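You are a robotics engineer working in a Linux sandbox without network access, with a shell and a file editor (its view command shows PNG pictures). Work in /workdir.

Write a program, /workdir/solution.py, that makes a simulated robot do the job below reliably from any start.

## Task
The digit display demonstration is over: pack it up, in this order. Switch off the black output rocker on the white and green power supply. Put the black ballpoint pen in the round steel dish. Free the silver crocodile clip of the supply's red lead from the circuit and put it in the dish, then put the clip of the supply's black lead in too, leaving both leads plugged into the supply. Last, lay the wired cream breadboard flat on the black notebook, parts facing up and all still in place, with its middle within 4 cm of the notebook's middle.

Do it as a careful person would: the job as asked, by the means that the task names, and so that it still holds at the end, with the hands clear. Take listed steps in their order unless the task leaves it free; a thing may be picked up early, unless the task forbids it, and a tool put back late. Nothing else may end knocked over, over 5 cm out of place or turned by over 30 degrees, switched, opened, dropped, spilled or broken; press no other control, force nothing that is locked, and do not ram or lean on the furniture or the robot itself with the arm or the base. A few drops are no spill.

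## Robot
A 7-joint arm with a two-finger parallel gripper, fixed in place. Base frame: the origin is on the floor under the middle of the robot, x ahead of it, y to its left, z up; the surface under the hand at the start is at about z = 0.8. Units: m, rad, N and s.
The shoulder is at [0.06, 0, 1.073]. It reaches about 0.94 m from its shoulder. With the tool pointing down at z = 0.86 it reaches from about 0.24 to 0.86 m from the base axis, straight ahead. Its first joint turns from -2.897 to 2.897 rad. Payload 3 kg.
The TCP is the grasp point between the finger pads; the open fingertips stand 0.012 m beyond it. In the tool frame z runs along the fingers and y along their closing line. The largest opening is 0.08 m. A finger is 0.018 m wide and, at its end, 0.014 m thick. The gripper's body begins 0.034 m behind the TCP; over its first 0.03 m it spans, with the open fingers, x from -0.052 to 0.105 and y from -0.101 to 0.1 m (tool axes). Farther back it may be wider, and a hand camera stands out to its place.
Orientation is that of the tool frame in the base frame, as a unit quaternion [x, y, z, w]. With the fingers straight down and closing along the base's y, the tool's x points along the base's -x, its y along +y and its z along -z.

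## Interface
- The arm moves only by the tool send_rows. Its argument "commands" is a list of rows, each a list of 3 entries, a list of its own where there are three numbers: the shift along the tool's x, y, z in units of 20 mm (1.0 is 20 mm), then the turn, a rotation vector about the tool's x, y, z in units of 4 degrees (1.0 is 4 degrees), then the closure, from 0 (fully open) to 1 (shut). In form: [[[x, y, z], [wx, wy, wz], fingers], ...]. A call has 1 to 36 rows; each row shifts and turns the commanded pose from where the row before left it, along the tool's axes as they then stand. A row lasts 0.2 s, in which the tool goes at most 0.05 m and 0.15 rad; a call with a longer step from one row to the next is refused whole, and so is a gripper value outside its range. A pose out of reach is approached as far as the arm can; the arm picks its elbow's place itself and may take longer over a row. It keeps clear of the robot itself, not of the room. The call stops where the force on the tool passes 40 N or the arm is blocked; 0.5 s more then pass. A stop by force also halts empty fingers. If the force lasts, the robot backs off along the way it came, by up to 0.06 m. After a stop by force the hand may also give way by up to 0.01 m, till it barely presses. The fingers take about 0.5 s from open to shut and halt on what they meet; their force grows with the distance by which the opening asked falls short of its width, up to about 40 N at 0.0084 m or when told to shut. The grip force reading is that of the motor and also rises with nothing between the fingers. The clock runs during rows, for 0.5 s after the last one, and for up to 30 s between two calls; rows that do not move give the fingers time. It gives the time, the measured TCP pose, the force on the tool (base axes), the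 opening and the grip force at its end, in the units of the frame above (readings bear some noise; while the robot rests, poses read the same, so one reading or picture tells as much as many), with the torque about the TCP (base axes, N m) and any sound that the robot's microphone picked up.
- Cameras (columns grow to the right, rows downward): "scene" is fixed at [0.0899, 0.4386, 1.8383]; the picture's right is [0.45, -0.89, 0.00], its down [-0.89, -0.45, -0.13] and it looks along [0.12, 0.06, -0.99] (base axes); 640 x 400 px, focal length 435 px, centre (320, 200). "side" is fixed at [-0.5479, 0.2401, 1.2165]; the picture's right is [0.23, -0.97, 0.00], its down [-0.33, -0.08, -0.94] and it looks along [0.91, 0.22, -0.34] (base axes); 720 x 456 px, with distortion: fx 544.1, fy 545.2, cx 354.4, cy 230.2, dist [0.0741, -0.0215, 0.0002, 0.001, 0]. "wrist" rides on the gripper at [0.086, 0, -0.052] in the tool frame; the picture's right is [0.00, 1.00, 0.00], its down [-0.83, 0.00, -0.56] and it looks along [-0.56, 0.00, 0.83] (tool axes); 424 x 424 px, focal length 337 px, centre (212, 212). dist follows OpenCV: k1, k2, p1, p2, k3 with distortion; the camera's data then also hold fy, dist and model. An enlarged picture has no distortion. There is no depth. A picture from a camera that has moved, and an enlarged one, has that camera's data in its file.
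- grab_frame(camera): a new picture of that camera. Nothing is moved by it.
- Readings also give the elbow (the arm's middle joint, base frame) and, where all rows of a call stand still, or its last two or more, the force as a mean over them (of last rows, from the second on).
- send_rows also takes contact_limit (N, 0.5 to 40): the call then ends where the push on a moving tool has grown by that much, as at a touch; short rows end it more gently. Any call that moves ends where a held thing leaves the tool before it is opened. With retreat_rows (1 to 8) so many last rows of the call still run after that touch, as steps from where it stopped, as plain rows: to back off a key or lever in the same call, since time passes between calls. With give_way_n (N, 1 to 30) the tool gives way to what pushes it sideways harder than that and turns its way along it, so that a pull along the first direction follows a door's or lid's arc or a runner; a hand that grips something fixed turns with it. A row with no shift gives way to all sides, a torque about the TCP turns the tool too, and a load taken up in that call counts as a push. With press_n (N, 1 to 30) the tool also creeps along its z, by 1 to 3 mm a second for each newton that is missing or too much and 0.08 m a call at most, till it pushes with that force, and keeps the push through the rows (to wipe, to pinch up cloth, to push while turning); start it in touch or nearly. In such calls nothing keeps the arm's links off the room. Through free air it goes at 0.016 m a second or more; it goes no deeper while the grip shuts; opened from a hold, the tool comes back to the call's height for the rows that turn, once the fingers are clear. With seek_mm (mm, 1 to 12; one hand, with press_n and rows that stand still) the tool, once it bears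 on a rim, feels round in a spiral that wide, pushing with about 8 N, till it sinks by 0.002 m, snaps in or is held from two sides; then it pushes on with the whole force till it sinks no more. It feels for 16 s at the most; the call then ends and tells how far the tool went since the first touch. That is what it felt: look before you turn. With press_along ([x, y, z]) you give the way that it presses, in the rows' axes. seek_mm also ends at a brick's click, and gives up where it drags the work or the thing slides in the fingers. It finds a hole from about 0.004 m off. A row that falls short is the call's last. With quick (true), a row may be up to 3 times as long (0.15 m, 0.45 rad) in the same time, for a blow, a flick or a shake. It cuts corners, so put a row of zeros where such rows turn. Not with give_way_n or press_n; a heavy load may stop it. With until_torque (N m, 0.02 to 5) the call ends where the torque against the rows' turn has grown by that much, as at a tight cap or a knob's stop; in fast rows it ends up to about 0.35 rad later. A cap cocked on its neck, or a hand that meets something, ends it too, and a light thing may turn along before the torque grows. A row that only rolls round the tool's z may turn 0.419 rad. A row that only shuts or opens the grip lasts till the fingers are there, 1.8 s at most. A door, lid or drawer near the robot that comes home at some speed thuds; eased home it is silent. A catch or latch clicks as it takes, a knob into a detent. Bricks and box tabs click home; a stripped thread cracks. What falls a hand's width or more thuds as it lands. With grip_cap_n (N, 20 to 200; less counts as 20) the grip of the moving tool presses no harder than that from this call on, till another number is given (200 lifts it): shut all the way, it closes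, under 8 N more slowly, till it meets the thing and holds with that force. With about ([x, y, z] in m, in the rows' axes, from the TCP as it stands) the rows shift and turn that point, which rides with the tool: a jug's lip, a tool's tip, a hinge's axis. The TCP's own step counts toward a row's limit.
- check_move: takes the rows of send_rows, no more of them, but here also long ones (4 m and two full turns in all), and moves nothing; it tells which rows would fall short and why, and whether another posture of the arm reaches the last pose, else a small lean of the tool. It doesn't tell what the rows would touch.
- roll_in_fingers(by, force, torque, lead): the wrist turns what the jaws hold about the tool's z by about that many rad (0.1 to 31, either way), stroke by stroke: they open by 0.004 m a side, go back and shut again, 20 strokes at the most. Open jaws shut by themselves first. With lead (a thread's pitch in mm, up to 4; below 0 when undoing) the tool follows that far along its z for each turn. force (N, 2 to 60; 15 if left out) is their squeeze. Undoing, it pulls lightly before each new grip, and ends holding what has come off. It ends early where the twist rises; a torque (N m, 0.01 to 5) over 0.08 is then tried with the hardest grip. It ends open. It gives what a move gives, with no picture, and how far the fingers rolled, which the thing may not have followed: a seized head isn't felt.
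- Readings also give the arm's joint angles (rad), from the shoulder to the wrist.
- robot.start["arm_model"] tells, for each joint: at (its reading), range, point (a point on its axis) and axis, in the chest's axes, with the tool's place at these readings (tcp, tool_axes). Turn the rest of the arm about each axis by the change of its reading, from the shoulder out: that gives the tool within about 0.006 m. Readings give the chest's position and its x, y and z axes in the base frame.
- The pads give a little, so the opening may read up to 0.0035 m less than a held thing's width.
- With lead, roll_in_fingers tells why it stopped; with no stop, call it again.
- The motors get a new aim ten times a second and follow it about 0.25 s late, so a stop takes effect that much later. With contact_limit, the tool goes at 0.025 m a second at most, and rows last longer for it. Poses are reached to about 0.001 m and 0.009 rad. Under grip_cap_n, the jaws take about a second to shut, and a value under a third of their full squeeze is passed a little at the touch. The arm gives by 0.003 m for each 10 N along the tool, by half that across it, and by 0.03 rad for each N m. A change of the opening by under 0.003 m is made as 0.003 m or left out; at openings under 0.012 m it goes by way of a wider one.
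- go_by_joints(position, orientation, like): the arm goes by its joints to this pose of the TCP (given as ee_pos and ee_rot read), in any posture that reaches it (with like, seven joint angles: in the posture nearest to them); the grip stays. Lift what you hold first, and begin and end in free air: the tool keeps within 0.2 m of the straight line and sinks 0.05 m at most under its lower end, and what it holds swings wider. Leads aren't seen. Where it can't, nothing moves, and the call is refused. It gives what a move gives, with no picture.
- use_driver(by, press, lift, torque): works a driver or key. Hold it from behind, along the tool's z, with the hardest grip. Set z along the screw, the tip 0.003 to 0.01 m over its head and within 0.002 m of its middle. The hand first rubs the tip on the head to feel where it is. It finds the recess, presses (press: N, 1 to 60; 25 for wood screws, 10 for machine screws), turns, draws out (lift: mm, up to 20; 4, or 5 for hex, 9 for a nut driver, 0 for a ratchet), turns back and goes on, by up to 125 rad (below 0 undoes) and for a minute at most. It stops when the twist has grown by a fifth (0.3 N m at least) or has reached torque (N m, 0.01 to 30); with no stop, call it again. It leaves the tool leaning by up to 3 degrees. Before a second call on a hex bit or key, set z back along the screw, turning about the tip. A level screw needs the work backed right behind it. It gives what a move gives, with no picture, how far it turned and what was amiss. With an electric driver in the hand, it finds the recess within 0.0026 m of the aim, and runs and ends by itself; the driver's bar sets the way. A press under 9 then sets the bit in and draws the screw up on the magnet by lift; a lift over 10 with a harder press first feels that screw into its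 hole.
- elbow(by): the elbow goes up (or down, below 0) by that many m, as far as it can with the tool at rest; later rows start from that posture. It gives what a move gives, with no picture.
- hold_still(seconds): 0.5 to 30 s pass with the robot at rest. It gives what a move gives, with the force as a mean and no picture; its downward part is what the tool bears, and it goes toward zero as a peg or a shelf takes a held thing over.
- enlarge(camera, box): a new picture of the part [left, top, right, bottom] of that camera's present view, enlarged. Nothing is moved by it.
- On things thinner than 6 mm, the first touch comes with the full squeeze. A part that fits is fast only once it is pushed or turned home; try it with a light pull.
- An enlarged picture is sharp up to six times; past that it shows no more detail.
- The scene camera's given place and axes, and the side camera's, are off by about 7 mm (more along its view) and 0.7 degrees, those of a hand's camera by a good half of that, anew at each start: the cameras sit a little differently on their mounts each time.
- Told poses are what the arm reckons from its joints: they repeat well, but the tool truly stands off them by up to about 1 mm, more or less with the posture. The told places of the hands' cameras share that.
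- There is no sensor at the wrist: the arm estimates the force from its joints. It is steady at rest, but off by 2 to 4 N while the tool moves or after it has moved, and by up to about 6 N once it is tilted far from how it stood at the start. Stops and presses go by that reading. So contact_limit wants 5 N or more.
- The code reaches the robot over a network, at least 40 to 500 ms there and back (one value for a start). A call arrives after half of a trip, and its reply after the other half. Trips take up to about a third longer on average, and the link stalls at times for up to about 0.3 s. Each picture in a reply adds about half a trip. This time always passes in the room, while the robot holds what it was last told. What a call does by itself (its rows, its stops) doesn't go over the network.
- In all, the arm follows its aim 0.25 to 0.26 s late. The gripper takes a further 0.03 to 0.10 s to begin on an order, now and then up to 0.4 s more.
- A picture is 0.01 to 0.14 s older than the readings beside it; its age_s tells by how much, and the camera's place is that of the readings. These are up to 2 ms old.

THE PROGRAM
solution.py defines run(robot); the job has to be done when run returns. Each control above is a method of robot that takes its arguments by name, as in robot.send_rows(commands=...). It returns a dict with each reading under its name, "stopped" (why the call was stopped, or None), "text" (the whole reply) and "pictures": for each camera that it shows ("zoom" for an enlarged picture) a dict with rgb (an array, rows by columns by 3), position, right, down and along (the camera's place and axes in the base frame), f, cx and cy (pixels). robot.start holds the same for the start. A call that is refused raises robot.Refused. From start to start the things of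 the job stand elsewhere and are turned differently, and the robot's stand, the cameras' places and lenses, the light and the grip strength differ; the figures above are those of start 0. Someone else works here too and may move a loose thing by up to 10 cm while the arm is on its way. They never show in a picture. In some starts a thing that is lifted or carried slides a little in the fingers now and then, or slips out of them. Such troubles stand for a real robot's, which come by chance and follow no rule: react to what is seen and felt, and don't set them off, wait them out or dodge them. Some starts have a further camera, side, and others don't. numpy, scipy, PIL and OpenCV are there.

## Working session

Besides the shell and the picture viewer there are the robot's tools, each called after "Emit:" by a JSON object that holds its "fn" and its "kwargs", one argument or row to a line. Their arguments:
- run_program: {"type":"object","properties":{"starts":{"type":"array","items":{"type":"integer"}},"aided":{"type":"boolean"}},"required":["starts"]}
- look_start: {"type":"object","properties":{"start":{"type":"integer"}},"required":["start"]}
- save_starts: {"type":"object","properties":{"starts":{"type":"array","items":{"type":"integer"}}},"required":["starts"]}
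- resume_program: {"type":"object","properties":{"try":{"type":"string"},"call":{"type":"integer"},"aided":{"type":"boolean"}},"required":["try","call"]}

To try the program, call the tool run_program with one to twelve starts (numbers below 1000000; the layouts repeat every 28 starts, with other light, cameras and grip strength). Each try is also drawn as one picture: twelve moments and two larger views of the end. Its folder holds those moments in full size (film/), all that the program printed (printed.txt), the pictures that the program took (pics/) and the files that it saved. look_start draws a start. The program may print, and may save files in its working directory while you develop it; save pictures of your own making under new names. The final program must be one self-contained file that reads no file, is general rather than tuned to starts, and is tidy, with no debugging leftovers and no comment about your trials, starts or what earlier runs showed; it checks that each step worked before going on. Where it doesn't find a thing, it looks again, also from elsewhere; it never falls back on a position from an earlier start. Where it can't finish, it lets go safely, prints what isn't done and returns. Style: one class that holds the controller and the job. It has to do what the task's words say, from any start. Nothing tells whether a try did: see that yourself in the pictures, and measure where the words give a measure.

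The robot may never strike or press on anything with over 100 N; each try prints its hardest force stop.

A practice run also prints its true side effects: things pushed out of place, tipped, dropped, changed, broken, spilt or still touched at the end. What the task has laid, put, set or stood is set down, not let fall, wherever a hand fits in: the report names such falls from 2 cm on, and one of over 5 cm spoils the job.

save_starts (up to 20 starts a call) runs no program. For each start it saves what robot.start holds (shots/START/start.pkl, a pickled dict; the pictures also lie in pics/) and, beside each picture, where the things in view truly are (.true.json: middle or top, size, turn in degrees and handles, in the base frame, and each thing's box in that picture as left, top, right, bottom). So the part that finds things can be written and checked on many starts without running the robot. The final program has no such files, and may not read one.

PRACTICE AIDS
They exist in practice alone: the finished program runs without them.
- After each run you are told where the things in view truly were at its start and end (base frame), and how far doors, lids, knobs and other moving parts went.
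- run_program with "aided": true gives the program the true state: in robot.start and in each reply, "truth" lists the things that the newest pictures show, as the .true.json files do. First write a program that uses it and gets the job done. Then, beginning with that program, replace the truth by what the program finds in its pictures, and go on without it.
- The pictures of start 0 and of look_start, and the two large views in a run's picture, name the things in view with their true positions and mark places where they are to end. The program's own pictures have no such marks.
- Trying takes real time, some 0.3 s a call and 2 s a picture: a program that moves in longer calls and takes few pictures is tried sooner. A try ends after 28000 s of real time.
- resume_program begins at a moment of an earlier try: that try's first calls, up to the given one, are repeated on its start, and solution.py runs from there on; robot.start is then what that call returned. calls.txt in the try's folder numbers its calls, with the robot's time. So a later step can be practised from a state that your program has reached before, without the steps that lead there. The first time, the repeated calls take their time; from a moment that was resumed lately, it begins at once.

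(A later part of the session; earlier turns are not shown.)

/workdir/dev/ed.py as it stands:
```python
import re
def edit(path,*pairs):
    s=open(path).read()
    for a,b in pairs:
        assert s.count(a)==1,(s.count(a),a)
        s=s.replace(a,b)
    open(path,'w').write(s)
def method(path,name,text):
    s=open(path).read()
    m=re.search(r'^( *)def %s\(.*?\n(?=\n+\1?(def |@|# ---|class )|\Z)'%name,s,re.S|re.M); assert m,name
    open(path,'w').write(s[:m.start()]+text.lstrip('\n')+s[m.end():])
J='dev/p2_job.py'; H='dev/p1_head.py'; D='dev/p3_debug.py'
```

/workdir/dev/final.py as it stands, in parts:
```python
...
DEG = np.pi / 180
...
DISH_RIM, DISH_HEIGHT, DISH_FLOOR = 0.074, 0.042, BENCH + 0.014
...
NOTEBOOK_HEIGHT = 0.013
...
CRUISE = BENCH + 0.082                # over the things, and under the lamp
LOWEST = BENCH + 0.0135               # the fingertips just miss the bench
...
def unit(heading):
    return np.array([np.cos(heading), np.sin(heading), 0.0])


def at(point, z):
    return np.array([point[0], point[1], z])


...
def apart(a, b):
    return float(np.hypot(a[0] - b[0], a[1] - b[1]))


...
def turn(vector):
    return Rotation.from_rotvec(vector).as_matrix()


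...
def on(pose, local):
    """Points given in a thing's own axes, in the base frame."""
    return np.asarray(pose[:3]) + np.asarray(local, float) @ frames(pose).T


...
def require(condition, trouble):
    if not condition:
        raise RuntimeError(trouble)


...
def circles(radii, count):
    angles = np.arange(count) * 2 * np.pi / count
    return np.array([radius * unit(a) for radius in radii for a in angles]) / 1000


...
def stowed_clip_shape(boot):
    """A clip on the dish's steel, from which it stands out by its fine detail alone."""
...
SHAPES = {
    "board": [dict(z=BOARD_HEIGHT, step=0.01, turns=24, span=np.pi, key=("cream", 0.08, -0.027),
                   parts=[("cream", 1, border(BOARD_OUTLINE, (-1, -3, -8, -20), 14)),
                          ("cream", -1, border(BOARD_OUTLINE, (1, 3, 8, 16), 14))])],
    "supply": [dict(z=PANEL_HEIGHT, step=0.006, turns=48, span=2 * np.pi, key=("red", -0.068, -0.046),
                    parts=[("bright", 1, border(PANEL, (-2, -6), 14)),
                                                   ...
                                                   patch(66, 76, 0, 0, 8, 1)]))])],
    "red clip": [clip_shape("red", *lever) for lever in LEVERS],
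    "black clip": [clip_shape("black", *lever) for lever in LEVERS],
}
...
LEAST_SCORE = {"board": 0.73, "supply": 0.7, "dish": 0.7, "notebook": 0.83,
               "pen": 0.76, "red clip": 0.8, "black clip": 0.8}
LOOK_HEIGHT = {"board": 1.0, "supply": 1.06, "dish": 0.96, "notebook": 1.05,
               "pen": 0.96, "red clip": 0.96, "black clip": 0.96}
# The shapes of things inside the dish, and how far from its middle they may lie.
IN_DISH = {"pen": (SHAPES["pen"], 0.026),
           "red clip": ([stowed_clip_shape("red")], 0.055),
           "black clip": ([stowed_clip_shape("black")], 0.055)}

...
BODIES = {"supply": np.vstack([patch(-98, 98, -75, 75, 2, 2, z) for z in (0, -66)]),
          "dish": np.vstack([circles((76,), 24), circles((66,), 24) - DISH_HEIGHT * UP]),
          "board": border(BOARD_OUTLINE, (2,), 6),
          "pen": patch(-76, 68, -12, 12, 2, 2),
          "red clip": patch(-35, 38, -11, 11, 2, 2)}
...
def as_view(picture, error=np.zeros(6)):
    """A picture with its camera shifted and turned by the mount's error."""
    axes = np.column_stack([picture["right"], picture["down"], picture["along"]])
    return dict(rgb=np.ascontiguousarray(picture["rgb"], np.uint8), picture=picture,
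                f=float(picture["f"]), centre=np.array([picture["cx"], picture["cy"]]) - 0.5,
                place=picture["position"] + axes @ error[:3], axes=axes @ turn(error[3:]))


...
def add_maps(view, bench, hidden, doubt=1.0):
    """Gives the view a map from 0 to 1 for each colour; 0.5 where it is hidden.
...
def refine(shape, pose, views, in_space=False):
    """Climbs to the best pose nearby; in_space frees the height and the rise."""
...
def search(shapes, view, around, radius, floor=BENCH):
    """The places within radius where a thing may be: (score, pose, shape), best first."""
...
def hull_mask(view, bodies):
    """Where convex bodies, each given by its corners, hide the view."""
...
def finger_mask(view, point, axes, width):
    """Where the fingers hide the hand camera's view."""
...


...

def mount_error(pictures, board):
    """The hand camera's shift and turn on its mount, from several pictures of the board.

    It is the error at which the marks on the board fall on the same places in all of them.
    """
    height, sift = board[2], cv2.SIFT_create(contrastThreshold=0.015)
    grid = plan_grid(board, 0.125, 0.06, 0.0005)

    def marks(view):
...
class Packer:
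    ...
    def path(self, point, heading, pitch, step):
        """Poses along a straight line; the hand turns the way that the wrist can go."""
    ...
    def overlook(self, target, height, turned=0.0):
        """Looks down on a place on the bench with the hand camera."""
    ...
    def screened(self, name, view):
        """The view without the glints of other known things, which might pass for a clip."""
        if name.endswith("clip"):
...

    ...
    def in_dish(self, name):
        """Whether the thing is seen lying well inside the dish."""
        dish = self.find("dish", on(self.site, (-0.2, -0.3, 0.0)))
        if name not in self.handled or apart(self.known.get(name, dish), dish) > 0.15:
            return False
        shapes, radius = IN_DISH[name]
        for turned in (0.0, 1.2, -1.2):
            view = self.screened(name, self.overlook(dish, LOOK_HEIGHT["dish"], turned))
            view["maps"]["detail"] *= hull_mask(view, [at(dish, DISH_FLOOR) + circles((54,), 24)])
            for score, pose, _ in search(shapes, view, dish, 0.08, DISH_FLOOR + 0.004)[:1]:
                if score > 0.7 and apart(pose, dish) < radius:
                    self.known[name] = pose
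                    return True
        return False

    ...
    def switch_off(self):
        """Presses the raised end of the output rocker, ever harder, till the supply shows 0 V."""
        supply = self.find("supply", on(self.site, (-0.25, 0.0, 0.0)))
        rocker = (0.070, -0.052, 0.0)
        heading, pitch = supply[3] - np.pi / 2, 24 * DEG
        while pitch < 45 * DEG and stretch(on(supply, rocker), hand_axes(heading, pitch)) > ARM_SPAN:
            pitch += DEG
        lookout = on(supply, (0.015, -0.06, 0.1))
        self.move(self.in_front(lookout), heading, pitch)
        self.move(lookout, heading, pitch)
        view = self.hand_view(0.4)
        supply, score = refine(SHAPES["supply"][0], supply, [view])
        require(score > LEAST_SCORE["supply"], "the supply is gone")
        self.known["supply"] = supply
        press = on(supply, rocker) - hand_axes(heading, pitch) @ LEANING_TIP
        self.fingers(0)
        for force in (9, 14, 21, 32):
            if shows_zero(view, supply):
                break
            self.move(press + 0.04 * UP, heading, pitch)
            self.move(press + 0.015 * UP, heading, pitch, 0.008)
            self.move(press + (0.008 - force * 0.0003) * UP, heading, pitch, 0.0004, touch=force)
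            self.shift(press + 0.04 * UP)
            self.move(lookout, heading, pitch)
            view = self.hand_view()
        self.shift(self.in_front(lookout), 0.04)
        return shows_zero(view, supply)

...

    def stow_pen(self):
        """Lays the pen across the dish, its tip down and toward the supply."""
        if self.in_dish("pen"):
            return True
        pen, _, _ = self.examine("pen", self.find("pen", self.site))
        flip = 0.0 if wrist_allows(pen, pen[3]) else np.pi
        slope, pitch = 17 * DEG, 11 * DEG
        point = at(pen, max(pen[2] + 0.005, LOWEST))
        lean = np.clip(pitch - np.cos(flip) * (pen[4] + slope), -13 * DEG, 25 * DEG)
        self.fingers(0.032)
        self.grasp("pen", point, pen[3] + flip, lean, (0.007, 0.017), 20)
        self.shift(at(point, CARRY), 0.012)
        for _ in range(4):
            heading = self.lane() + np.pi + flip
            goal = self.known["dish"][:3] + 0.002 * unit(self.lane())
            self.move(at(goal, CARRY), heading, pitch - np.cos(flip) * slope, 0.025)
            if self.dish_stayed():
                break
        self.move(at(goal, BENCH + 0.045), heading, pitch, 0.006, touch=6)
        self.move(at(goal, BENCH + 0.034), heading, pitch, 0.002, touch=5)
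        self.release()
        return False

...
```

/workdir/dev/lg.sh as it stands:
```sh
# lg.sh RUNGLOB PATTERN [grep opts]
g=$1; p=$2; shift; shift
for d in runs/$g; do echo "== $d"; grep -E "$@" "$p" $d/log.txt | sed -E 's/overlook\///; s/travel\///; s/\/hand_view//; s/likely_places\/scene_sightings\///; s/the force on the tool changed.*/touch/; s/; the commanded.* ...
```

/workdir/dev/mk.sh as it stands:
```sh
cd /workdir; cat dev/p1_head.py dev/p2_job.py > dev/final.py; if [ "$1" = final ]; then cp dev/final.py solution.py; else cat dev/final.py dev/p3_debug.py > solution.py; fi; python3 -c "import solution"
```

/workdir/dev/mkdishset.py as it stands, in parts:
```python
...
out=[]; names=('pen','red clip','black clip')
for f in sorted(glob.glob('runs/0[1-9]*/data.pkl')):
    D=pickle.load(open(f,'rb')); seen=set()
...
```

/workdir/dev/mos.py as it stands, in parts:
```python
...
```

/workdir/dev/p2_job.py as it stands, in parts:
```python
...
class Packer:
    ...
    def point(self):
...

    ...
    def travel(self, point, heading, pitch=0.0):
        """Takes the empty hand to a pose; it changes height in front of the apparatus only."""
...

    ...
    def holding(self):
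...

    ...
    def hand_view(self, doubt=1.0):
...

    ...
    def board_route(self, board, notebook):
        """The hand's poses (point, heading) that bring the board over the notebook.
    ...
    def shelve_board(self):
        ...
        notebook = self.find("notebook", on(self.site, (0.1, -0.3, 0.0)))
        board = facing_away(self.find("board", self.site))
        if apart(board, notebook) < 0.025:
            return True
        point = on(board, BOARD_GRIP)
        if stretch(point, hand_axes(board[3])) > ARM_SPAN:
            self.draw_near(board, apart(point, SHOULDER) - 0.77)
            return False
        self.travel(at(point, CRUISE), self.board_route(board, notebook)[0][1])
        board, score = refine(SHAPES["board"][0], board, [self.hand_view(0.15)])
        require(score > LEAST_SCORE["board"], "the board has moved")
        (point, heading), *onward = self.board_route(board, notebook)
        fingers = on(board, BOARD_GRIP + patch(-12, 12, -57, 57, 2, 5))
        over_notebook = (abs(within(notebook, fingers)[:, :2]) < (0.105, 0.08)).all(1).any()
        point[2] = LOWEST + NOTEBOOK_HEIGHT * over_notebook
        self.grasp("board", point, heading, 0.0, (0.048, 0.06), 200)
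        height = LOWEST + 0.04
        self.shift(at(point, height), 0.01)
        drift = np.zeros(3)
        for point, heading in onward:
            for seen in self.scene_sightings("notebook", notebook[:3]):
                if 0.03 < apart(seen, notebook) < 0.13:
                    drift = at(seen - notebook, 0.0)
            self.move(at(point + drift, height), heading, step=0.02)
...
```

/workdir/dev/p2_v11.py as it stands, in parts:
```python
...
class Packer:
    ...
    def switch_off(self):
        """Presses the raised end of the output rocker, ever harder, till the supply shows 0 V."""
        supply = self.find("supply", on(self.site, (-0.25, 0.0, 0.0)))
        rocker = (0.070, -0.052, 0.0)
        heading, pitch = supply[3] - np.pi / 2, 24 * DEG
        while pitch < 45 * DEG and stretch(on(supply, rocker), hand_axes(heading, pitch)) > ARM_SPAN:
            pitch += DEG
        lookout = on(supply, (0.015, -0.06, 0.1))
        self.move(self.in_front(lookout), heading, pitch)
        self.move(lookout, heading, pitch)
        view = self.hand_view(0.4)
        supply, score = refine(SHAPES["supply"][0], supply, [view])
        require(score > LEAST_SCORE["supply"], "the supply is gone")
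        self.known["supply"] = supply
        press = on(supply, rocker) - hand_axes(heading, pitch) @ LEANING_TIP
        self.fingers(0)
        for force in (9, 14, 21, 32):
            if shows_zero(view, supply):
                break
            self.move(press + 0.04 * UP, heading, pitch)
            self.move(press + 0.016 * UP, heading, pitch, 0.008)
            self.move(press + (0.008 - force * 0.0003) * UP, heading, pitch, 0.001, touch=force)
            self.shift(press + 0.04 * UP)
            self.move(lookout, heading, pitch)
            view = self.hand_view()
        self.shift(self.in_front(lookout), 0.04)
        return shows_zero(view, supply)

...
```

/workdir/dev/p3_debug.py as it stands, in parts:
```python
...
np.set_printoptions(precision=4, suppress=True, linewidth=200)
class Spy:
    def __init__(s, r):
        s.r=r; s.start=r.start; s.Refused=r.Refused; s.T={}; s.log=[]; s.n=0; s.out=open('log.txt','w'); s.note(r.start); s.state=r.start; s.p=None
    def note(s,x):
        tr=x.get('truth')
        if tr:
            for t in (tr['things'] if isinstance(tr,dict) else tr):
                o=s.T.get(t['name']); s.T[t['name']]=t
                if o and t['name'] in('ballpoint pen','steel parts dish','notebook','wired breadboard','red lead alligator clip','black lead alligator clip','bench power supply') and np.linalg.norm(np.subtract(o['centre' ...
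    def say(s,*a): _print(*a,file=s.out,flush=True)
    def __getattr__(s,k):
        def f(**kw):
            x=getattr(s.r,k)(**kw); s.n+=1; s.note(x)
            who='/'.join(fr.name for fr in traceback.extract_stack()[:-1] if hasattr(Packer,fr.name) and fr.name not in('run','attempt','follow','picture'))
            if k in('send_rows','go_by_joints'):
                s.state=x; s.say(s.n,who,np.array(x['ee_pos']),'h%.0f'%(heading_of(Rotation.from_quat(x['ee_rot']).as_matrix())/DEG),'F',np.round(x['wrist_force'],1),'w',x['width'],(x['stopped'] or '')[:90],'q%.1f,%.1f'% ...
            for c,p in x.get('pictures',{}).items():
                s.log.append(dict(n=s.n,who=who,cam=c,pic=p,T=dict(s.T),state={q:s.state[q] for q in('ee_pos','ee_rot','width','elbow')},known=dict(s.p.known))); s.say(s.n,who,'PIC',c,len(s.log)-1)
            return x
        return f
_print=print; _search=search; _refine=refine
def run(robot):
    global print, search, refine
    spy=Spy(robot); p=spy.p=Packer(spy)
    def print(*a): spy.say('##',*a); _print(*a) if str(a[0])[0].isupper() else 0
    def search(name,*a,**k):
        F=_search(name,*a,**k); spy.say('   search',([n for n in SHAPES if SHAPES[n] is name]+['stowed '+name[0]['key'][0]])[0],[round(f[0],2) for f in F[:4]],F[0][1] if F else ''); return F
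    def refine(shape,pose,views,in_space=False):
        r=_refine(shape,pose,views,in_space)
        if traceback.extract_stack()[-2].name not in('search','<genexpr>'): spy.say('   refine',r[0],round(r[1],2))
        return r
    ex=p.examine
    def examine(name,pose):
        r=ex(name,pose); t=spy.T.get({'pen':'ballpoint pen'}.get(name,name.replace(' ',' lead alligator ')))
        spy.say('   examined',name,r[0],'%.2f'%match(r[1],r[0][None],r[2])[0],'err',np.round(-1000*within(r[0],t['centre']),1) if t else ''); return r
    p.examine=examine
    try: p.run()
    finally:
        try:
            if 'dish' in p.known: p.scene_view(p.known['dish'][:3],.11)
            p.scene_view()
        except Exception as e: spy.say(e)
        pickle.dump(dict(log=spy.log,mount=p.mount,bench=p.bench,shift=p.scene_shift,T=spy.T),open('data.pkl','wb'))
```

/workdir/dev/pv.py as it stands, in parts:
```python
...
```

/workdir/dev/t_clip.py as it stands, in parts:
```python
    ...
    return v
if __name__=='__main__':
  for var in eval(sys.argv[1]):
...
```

View /tmp/m.png

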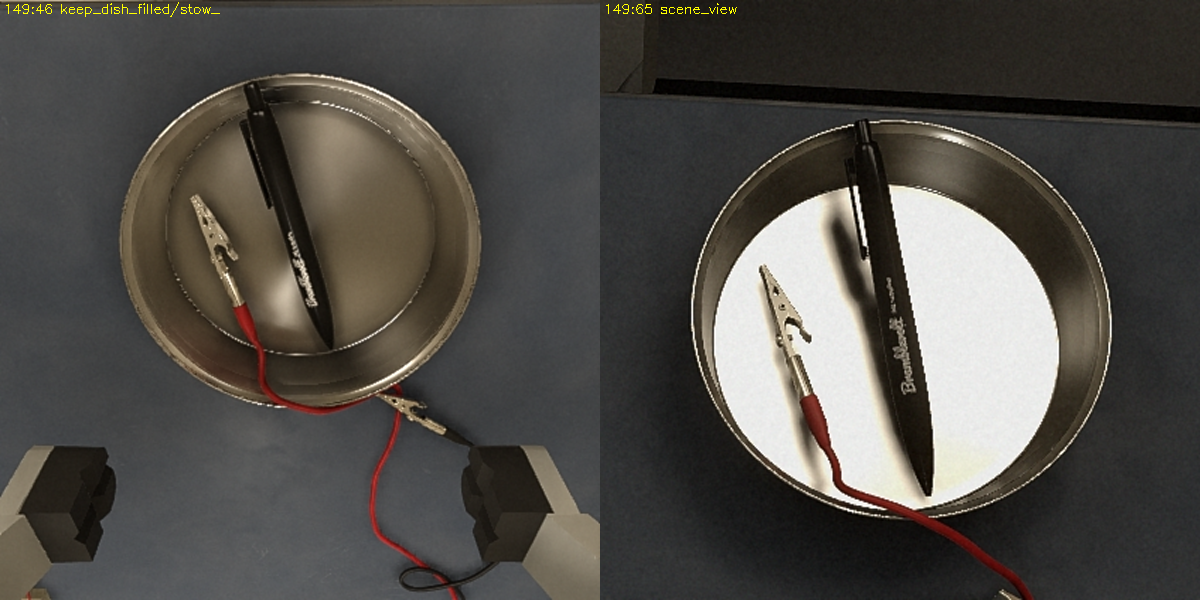

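```bash
cd /workdir && ls dev; cat > dev/t_dish.py <<'E'
import sys,glob,pickle,numpy as np
from multiprocessing import Pool
sys.path.insert(0,'dev')
import final as S
from final import *
def job(d):
    D=pickle.load(open(d+'/data.pkl','rb')); out=[]
    if 'log' not in D: return out
    L=D['log']
    for i,e in enumerate(L):
        if 'in_dish/overlook' not in e['who']: continue
        known=L[min(i+1,len(L)-1)]['known']
        if 'dish' not in known or 'steel parts dish' not in e['T']: continue
        dish=known['dish']
        if 'keep' in e['who'] and 'stow_pen' not in e['who']: continue
        for name in('red clip','black clip'):
            t=e['T'].get(name.replace(' ',' lead alligator '))
            truth=t is not None and apart(t['centre'],dish)<.06
            st=e['state']; ax=Rotation.from_quat(st['ee_rot']).as_matrix()
            res=[]
            for mode in range(3):
                v=as_view(e['pic'],D['mount']); add_maps(v,D['bench']['wrist'],finger_mask(v,np.array(st['ee_pos']),ax,st['width']))
                others=[o for o in('pen','red clip') if o!=name and o in known]
                m=hull_mask(v,[on(known[o],BODIES[o]) for o in others]); v['maps']['metal'][m]=0
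                if mode==1: v['maps']['detail'][m]*=.4
                if mode==2: v['maps']['detail'][m]*=.2
                v['maps']['detail']*=hull_mask(v,[at(dish,DISH_FLOOR)+circles((54,),24)])
                F=search(IN_DISH[name][0],v,dish,.08,DISH_FLOOR+.004)
                res.append(round(F[0][0],2) if F else 0)
            out.append((d[5:],i,name,bool(truth),res))
    return out
if __name__=='__main__':
    ds=[d for d in sorted(glob.glob('runs/*')) if int(d[5:8])>=int(sys.argv[1]) and glob.glob(d+'/data.pkl')]
    R=sum(Pool(8).map(job,ds),[])
    for name in('red clip','black clip'):
        for truth in(True,False):
            r=[x for x in R if x[2]==name and x[3]==truth]; r.sort(key=lambda x:x[4][1],reverse=not truth)
            print(name,truth,len(r)); [print('  ',x) for x in r[:5]]
E
nproc; time python3 dev/t_dish.py 12
```

```text
base.py
cal.py
e1.py
e2.py
e3.py
e4.py
ed.py
final.py
lg.sh
mk.sh
mkclipset.py
mkdishset.py
mos.py
p1_head.py
p1_v11.py
p1_v14.py
p2_job.py
p2_v11.py
p3_debug.py
pv.py
t_cal.py
t_clip.py
t_dish.py
t_grip.py
t_in.py
t_in2.py
t_moved.py
t_pen.py
t_scene.py
t_wrist.py
v1.py
v2.py
v3.py
v4.py
v5.py
v6.py
v7.py
v_clip.py
v_lay.py
2
red clip True 75
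   ('012_start108', 38, 'red clip', True, [0.93, 0.93, 0.93])
   ('014_start115', 41, 'red clip', True, [0.95, 0.95, 0.95])
   ('012_start108', 36, 'red clip', True, [0.96, 0.96, 0.96])
   ('013_start103', 58, 'red clip', True, [0.96, 0.96, 0.96])
   ('014_start115', 44, 'red clip', True, [0.96, 0.96, 0.96])
red clip False 33
   ('012_start103', 47, 'red clip', False, [0.5, 0.5, 0.5])
   ('012_start103', 39, 'red clip', False, [0.48, 0.47, 0.47])
   ('012_start103', 45, 'red clip', False, [0.45, 0.45, 0.45])
   ('012_start103', 38, 'red clip', False, [0.44, 0.44, 0.44])
   ('012_start103', 54, 'red clip', False, [0.45, 0.44, 0.44])
black clip True 48
   ('013_start103', 45, 'black clip', True, [0.85, 0.85, 0.85])
   ('014_start113', 41, 'black clip', True, [0.85, 0.85, 0.85])
   ('014_start113', 43, 'black clip', True, [0.87, 0.87, 0.87])
   ('012_start108', 46, 'black clip', True, [0.88, 0.88, 0.88])
   ('023_start142', 44, 'black clip', True, [0.88, 0.88, 0.88])
black clip False 60
   ('012_start103', 46, 'black clip', False, [0.89, 0.8, 0.78])
   ('012_start103', 37, 'black clip', False, [0.83, 0.79, 0.78])
   ('012_start103', 45, 'black clip', False, [0.85, 0.79, 0.79])
   ('012_start103', 38, 'black clip', False, [0.89, 0.78, 0.77])
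   ('012_start103', 39, 'black clip', False, [0.8, 0.78, 0.78])
real	0m31.866s
user	0m57.899s
sys	0m4.211s
```

```bash
cd /workdir && sed -i 's/for x in r\[:5\]\]/for x in r[:(14 if name=="black clip" and not truth else 3)]]/' dev/t_dish.py && python3 dev/t_dish.py 13 | tail -20; python3 dev/pv.py 2 500 '012_start103:46,37'
```

```text
   ('019_start119', 20, 'red clip', False, [0.34, 0.33, 0.33])
black clip True 43
   ('013_start103', 45, 'black clip', True, [0.85, 0.85, 0.85])
   ('014_start113', 41, 'black clip', True, [0.85, 0.85, 0.85])
   ('014_start113', 43, 'black clip', True, [0.87, 0.87, 0.87])
black clip False 47
   ('014_start120', 33, 'black clip', False, [0.85, 0.68, 0.67])
   ('013_start108', 19, 'black clip', False, [0.85, 0.62, 0.49])
   ('013_start108', 33, 'black clip', False, [0.84, 0.62, 0.52])
   ('013_start112', 19, 'black clip', False, [0.85, 0.62, 0.49])
   ('013_start112', 33, 'black clip', False, [0.85, 0.62, 0.49])
   ('014_start118', 34, 'black clip', False, [0.84, 0.62, 0.52])
   ('014_start120', 19, 'black clip', False, [0.85, 0.62, 0.49])
   ('014_start120', 34, 'black clip', False, [0.86, 0.62, 0.54])
   ('019_start122', 36, 'black clip', False, [0.84, 0.62, 0.52])
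   ('019_start124', 28, 'black clip', False, [0.85, 0.62, 0.49])
   ('019_start124', 42, 'black clip', False, [0.85, 0.62, 0.52])
   ('023_start142', 20, 'black clip', False, [0.85, 0.62, 0.49])
   ('023_start144', 19, 'black clip', False, [0.85, 0.62, 0.49])
   ('023_start149', 35, 'black clip', False, [0.85, 0.62, 0.49])
```

View /tmp/m.png

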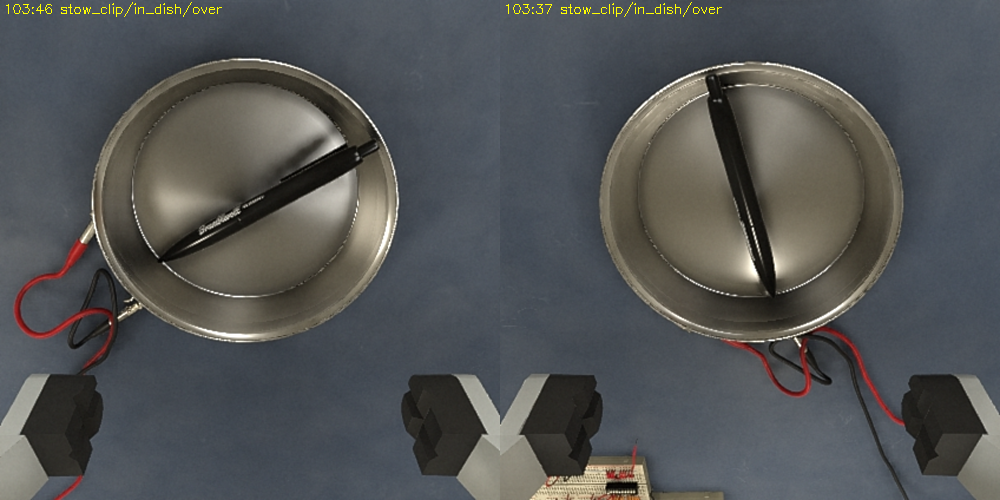

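```bash
cd /workdir && python3 - <<'E'
import sys; sys.path.insert(0,'dev')
from ed import *
edit(H,('''def mount_error(pictures, board):''','''def dish_contents(view, dish):
    """The poses of the things seen well inside the dish.

    Each is blanked out before the next is sought, since the pen could pass for a black clip.
    """
    contents, detail = {}, view["maps"]["detail"]
    detail *= hull_mask(view, [at(dish, DISH_FLOOR) + circles((54,), 24)])
    for name, (shapes, radius) in IN_DISH.items():
        for score, pose, _ in search(shapes, view, dish, 0.08, DISH_FLOOR + 0.004)[:1]:
            if score > 0.6 and name in BODIES:
                detail[hull_mask(view, [on(pose, BODIES[name])])] *= 0.2
            if score > 0.72 and apart(pose, dish) < radius:
                contents[name] = pose
    return contents


def mount_error(pictures, board):'''))
edit(J,('''        shapes, radius = IN_DISH[name]
        for turned in (0.0, 1.2, -1.2):
            view = self.screened(name, self.overlook(dish, LOOK_HEIGHT["dish"], turned))
            view["maps"]["detail"] *= hull_mask(view, [at(dish, DISH_FLOOR) + circles((54,), 24)])
            for score, pose, _ in search(shapes, view, dish, 0.08, DISH_FLOOR + 0.004)[:1]:
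                if score > 0.7 and apart(pose, dish) < radius:
                    self.known[name] = pose
                    return True
''','''        for turned in (0.0, 1.2, -1.2):
            contents = dish_contents(self.overlook(dish, LOOK_HEIGHT["dish"], turned), dish)
            self.known.update({thing: contents[thing] for thing in self.handled & set(contents)})
            if name in contents:
                return True
'''),("heading, pitch, 0.0004, touch=force)","heading, pitch, 0.001, touch=force)"))
E
sh dev/mk.sh; cat > dev/t_dish.py <<'E'
import sys,glob,pickle,numpy as np
from multiprocessing import Pool
sys.path.insert(0,'dev')
import final as S
from final import *
_s=S.search; SC=[]
def s2(*a,**k):
    F=_s(*a,**k); SC.append((round(F[0][0],2),round(apart(F[0][1],a[2]),3)) if F else (0,0)); return F
S.search=s2
def job(d):
    D=pickle.load(open(d+'/data.pkl','rb')); out=[]
    if 'log' not in D: return out
    L=D['log']
    for i,e in enumerate(L):
        if 'in_dish/overlook' not in e['who'] and not ('in_dish' in e['who'] and i<14): continue
        known=L[min(i+1,len(L)-1)]['known']
        if e['cam']!='wrist' or 'dish' not in known or 'steel parts dish' not in e['T']: continue
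        dish=known['dish']
        st=e['state']; ax=Rotation.from_quat(st['ee_rot']).as_matrix()
        v=as_view(e['pic'],D['mount']); add_maps(v,D['bench']['wrist'],finger_mask(v,np.array(st['ee_pos']),ax,st['width']))
        SC.clear(); dish_contents(v,dish)
        for name,sc in zip(IN_DISH,SC):
            t=e['T'].get({'pen':'ballpoint pen'}.get(name,name.replace(' ',' lead alligator ')))
            out.append((d[5:],i,name,bool(t is not None and apart(t['centre'],dish)<.06),sc))
    return out
if __name__=='__main__':
    ds=[d for d in sorted(glob.glob('runs/*')) if int(d[5:8])>=int(sys.argv[1]) and glob.glob(d+'/data.pkl')]
    R=sum(Pool(2).map(job,ds),[])
    for name in IN_DISH:
        for truth in(True,False):
            r=[x for x in R if x[2]==name and x[3]==truth]; r.sort(key=lambda x:x[4][0],reverse=not truth)
            print(name,truth,len(r),[(x[0],x[1],x[4]) for x in r[:4]])
E
python3 dev/t_dish.py 12
```

```text
pen True 164 [('023_start157', 19, (0.78, 0.003)), ('012_start108', 19, (0.79, 0.004)), ('012_start108', 46, (0.79, 0.004)), ('012_start108', 48, (0.79, 0.002))]
pen False 21 [('023_start153', 12, (0.61, 0.086)), ('014_start117', 11, (0.45, 0.106)), ('013_start108', 11, (0.42, 0.091)), ('012_start103', 12, (0.38, 0.1))]
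red clip True 125 [('012_start108', 38, (0.93, 0.029)), ('013_start103', 60, (0.95, 0.036)), ('014_start115', 41, (0.95, 0.033)), ('012_start108', 36, (0.96, 0.028))]
red clip False 60 [('012_start103', 60, (0.43, 0.063)), ('012_start103', 71, (0.41, 0.063)), ('012_start103', 59, (0.4, 0.063)), ('012_start103', 54, (0.38, 0.068))]
black clip True 102 [('013_start103', 45, (0.85, 0.034)), ('014_start113', 41, (0.85, 0.036)), ('012_start103', 60, (0.87, 0.028)), ('014_start113', 43, (0.87, 0.037))]
black clip False 83 [('012_start108', 38, (0.67, 0.024)), ('014_start120', 34, (0.65, 0.019)), ('012_start103', 39, (0.64, 0.019)), ('012_start103', 47, (0.64, 0.024))]
```

```bash
cd /workdir && sh dev/lg.sh '023_start154' 'slipped' -B4 -A12 | grep -v PIC; sh dev/lg.sh '023_start142' 'caught' -B16 -A6 | grep -v PIC; sh dev/lg.sh '013_start103' 'slipped' -B3 | grep -v PIC
```

```text
== runs/023_start154
 TRUE black clip [-0.134, 0.463, 0.804] -> [-0.131, 0.462, 0.816] 168.0 0
135 stow_clip/take_clip/shift [-0.138 0.446 0.8265] h-99 F [-0.4 0.1] w 0.0086 q1.5,0.5 
 TRUE black clip [-0.131, 0.462, 0.816] -> [-0.13, 0.465, 0.804] 177.0 1
136 stow_clip/take_clip/shift [-0.1381 0.4458 0.8301] h-99 F [-0.6 0. 0.2] w 0.0 stopped in row 1: the held thing left the tool
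## Trying again: the black clip slipped out
137 let_go/release/fingers [-0.1383 0.4456 0.8301] h-99 F [-0.6 0. 1. ] w 0.02 q1.5,0.5 
138 let_go/release/shift [-0.1378 0.4454 0.8821] h-99 F [ 0.2 -0.9 -1. ] w 0.02 q1.4,0.6 
139 stow_clip/in_dish/find/fingers [-0.1379 0.4454 0.882 ] h-99 F [ 0.2 -0.9 -1. ] w 0.0799 q1.4,0.6 
140 stow_clip/in_dish/find/move [0.0937 0.4134 0.9595] h90 F [-1.1 -0.2 -0.4] w 0.0799 q1.1,0.4 
141 stow_clip/in_dish/find/straighten [0.0938 0.4133 0.9593] h90 F [-0.6 -0.1 0.5] w 0.0799 q1.4,0.1 
 search dish [0.89, 0.89, 0.89, 0.89] [0.0935 0.413 0.842 0.]
143 stow_clip/take_clip/find/move [-0.1385 0.4464 0.9602] h90 F [0.4 0.5 0.3] w 0.0799 q1.6,0.4 
 search black clip [0.96, 0.96, 0.91, 0.91] [-0.1301 0.4639 0.8045 4.6726]
 search black clip [0.9, 0.9, 0.88, 0.88] [-0.1297 0.4589 0.8185 4.6433]
 search black clip [0.85, 0.85, 0.85, 0.83] [-0.133 0.4484 0.8325 4.549]
== runs/023_start142
 TRUE black clip [0.462, 0.533, 0.809] -> [0.461, 0.534, 0.805] -81.0 63
82 lay_aside/take_clip/grasp/move [0.4548 0.53 0.8173] h180 F [-2. 1.5 4. ] w 0.0259 q0.3,0.7 
 TRUE black clip [0.461, 0.534, 0.805] -> [0.464, 0.531, 0.807] -70.0 63
83 lay_aside/take_clip/grasp/fingers [0.4547 0.5297 0.8172] h180 F [-2. 0.4 1.6] w 0.0083 q0.3,0.7 
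 TRUE black clip [0.464, 0.531, 0.807] -> [0.464, 0.53, 0.819] -70.0 63
84 lay_aside/take_clip/shift [0.4541 0.5289 0.829 ] h180 F [-0.2 1.7 -3.3] w 0.0083 q0.3,0.7 
 TRUE black clip [0.464, 0.53, 0.819] -> [0.442, 0.528, 0.818] -70.0 63
85 lay_aside/take_clip/shift [0.4325 0.5273 0.8288] h180 F [1.9 1.4 1.2] w 0.0083 q0.3,0.7 
 TRUE black clip [0.442, 0.528, 0.818] -> [0.442, 0.528, 0.86] -70.0 63
86 lay_aside/take_clip/shift [0.4328 0.5273 0.8703] h180 F [ 0.8 0.6 -1.1] w 0.0083 q0.3,0.8 
 TRUE black clip [0.442, 0.528, 0.86] -> [0.39, 0.477, 0.86] -70.0 63
87 lay_aside/take_clip/shift [0.3807 0.476 0.8699] h180 F [-1.5 1.1 -0.3] w 0.0083 q0.1,0.9 
 TRUE black clip [0.39, 0.477, 0.86] -> [0.342, 0.523, 0.86] 131.0 63
88 lay_aside/move [0.35 0.5263 0.8701] h21 F [-0.2 0.4 1.2] w 0.0083 q0.7,0.4 
 TRUE black clip [0.342, 0.523, 0.86] -> [0.258, 0.491, 0.86] 133.0 63
89 lay_aside/move [0.2664 0.4946 0.8704] h21 F [1.5 1.3 0.4] w 0.008 stopped in row 3: touch
## Trying again: the black lead is caught
 TRUE black clip [0.258, 0.491, 0.86] -> [0.262, 0.491, 0.824] 138.0 63
90 let_go/shift [0.2704 0.495 0.8347] h21 F [5. 1.8 1. ] w 0.0083 stopped in row 15: touch
 TRUE black clip [0.262, 0.491, 0.824] -> [0.293, 0.501, 0.805] 151.0 65
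91 let_go/release/fingers [0.269 0.4944 0.8343] h21 F [ 0.1 1.5 -0.3] w 0.0282 q0.8,0.4 
92 let_go/release/shift [0.2688 0.4942 0.8818] h21 F [-0.8 2.5 0.2] w 0.0282 q0.7,0.4 
93 lay_aside/take_clip/find/fingers [0.2688 0.4944 0.8819] h21 F [-0.9 2.6 0.2] w 0.08 q0.8,0.4 
== runs/013_start103
53 stow_pen/grasp/fingers [0.3836 0.6059 0.8159] h102 F [-0.6 -0.4 -0.2] w 0.0115 
 TRUE ballpoint pen [0.384, 0.608, 0.811] -> [0.38, 0.615, 0.812] -91.0 29
54 stow_pen/shift [0.3829 0.606 0.8702] h102 F [-0.8 -0.5 -1.4] w 0.0 stopped in row 5: the held thing left the tool
## Trying again: the pen slipped out
```

```bash
cd /workdir && python3 - <<'E'
import sys; sys.path.insert(0,'dev')
from ed import *
edit(H,('''# The shapes of things inside the dish, and how far from its middle they may lie.
IN_DISH = {"pen": (SHAPES["pen"], 0.026),
           "red clip": ([stowed_clip_shape("red")], 0.055),
           "black clip": ([stowed_clip_shape("black")], 0.055)}''','''# Things inside the dish: their shapes, least score, and how far from its middle they may lie.
IN_DISH = {"pen": (SHAPES["pen"], 0.7, 0.026),
           "red clip": ([stowed_clip_shape("red")], 0.7, 0.055),
           "black clip": ([stowed_clip_shape("black")], 0.75, 0.055)}'''),
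("for name, (shapes, radius) in IN_DISH.items():","for name, (shapes, least, radius) in IN_DISH.items():"),
("if score > 0.6 and name in BODIES:","if score > least - 0.08 and name in BODIES:"),
("if score > 0.72 and apart","if score > least and apart"))
edit(J,('''        self.travel(at(point, CRUISE), self.board_route(board, notebook)[0][1])
        board, score = refine(SHAPES["board"][0], board, [self.hand_view(0.15)])
        require(score > LEAST_SCORE["board"], "the board has moved")
''','''        shape, views = SHAPES["board"][0], [self.hand_view(0.15)]
        self.travel(at(point, CRUISE), self.board_route(board, notebook)[0][1])
        views.append(self.hand_view(0.15))
        if "board" in self.handled:
            board, _ = refine(shape, board, views, in_space=True)
        board, score = refine(shape, board, views[1:])
        require(score > LEAST_SCORE["board"], "the board has moved")
'''),
("        point[2] = LOWEST + NOTEBOOK_HEIGHT * over_notebook\n","        point[2] = max(point[2] - 0.002, LOWEST + NOTEBOOK_HEIGHT * over_notebook)\n"))
edit(D,('''            x=getattr(s.r,k)(**kw); s.n+=1; s.note(x)
''','''            x=s.drop(kw) if k=='send_rows' else None
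            x=x or getattr(s.r,k)(**kw); s.n+=1; s.note(x)
'''),('''    def say(s,*a)''','''    def drop(s,kw):
        p=s.p; L=p.load
        if not L or not p.holding() or s.drops.get(L,0)>=MAXDROPS or any(f.name=='let_go' for f in traceback.extract_stack()): return
        pt,ax=p.point,p.axes
        for i,r in enumerate(kw['commands']):
            pt=pt+ax@np.array(r[0])*.02; ax=ax@turn(np.array(r[1])*4*DEG)
            if pt[2]>.84 and s.rng.random()<HAZARD.get(L,0)*(.3+np.linalg.norm(r[0])):
                s.drops[L]=s.drops.get(L,0)+1
                x=s.r.send_rows(**dict(kw,commands=kw['commands'][:i+1]))
                s.r.send_rows(commands=[[[0,0,0],[0,0,0],1-(x['width']+.012)/.08]]*2)
                x=s.r.send_rows(commands=[[[0,0,0],[0,0,0],1]]*5); s.n+=2
                x['stopped']='FORCED DROP'; _print('forced drop',L,np.round(pt,3)); return x
    def say(s,*a)'''),
("s.state=r.start; s.p=None","s.state=r.start; s.p=None; s.drops={}; s.rng=np.random.default_rng(int(r.start['pictures']['scene']['position'][0]*1e6)%2**31)"),
("class Spy:","HAZARD={'pen':.03,'red clip':.03,'black clip':.02,'board':.05}; MAXDROPS=2; FOOL=0.0\nclass Spy:"),
('''    p.examine=examine
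''','''    p.examine=examine
    fi=p.find; fooled=set()
    def find(name,near):
        r=fi(name,near)
        if name in('dish','notebook','pen','board') and 'supply' in p.known and name not in fooled and spy.rng.random()<FOOL:
            fooled.add(name); d=spy.rng.uniform(.04,.1)*unit(spy.rng.uniform(0,6.28)); r=p.known[name]=r+np.r_[d,0,0]; print('Fooled',name,d)
        return r
    p.find=find
'''))
E
sh dev/mk.sh
```

```text
(no output)
```

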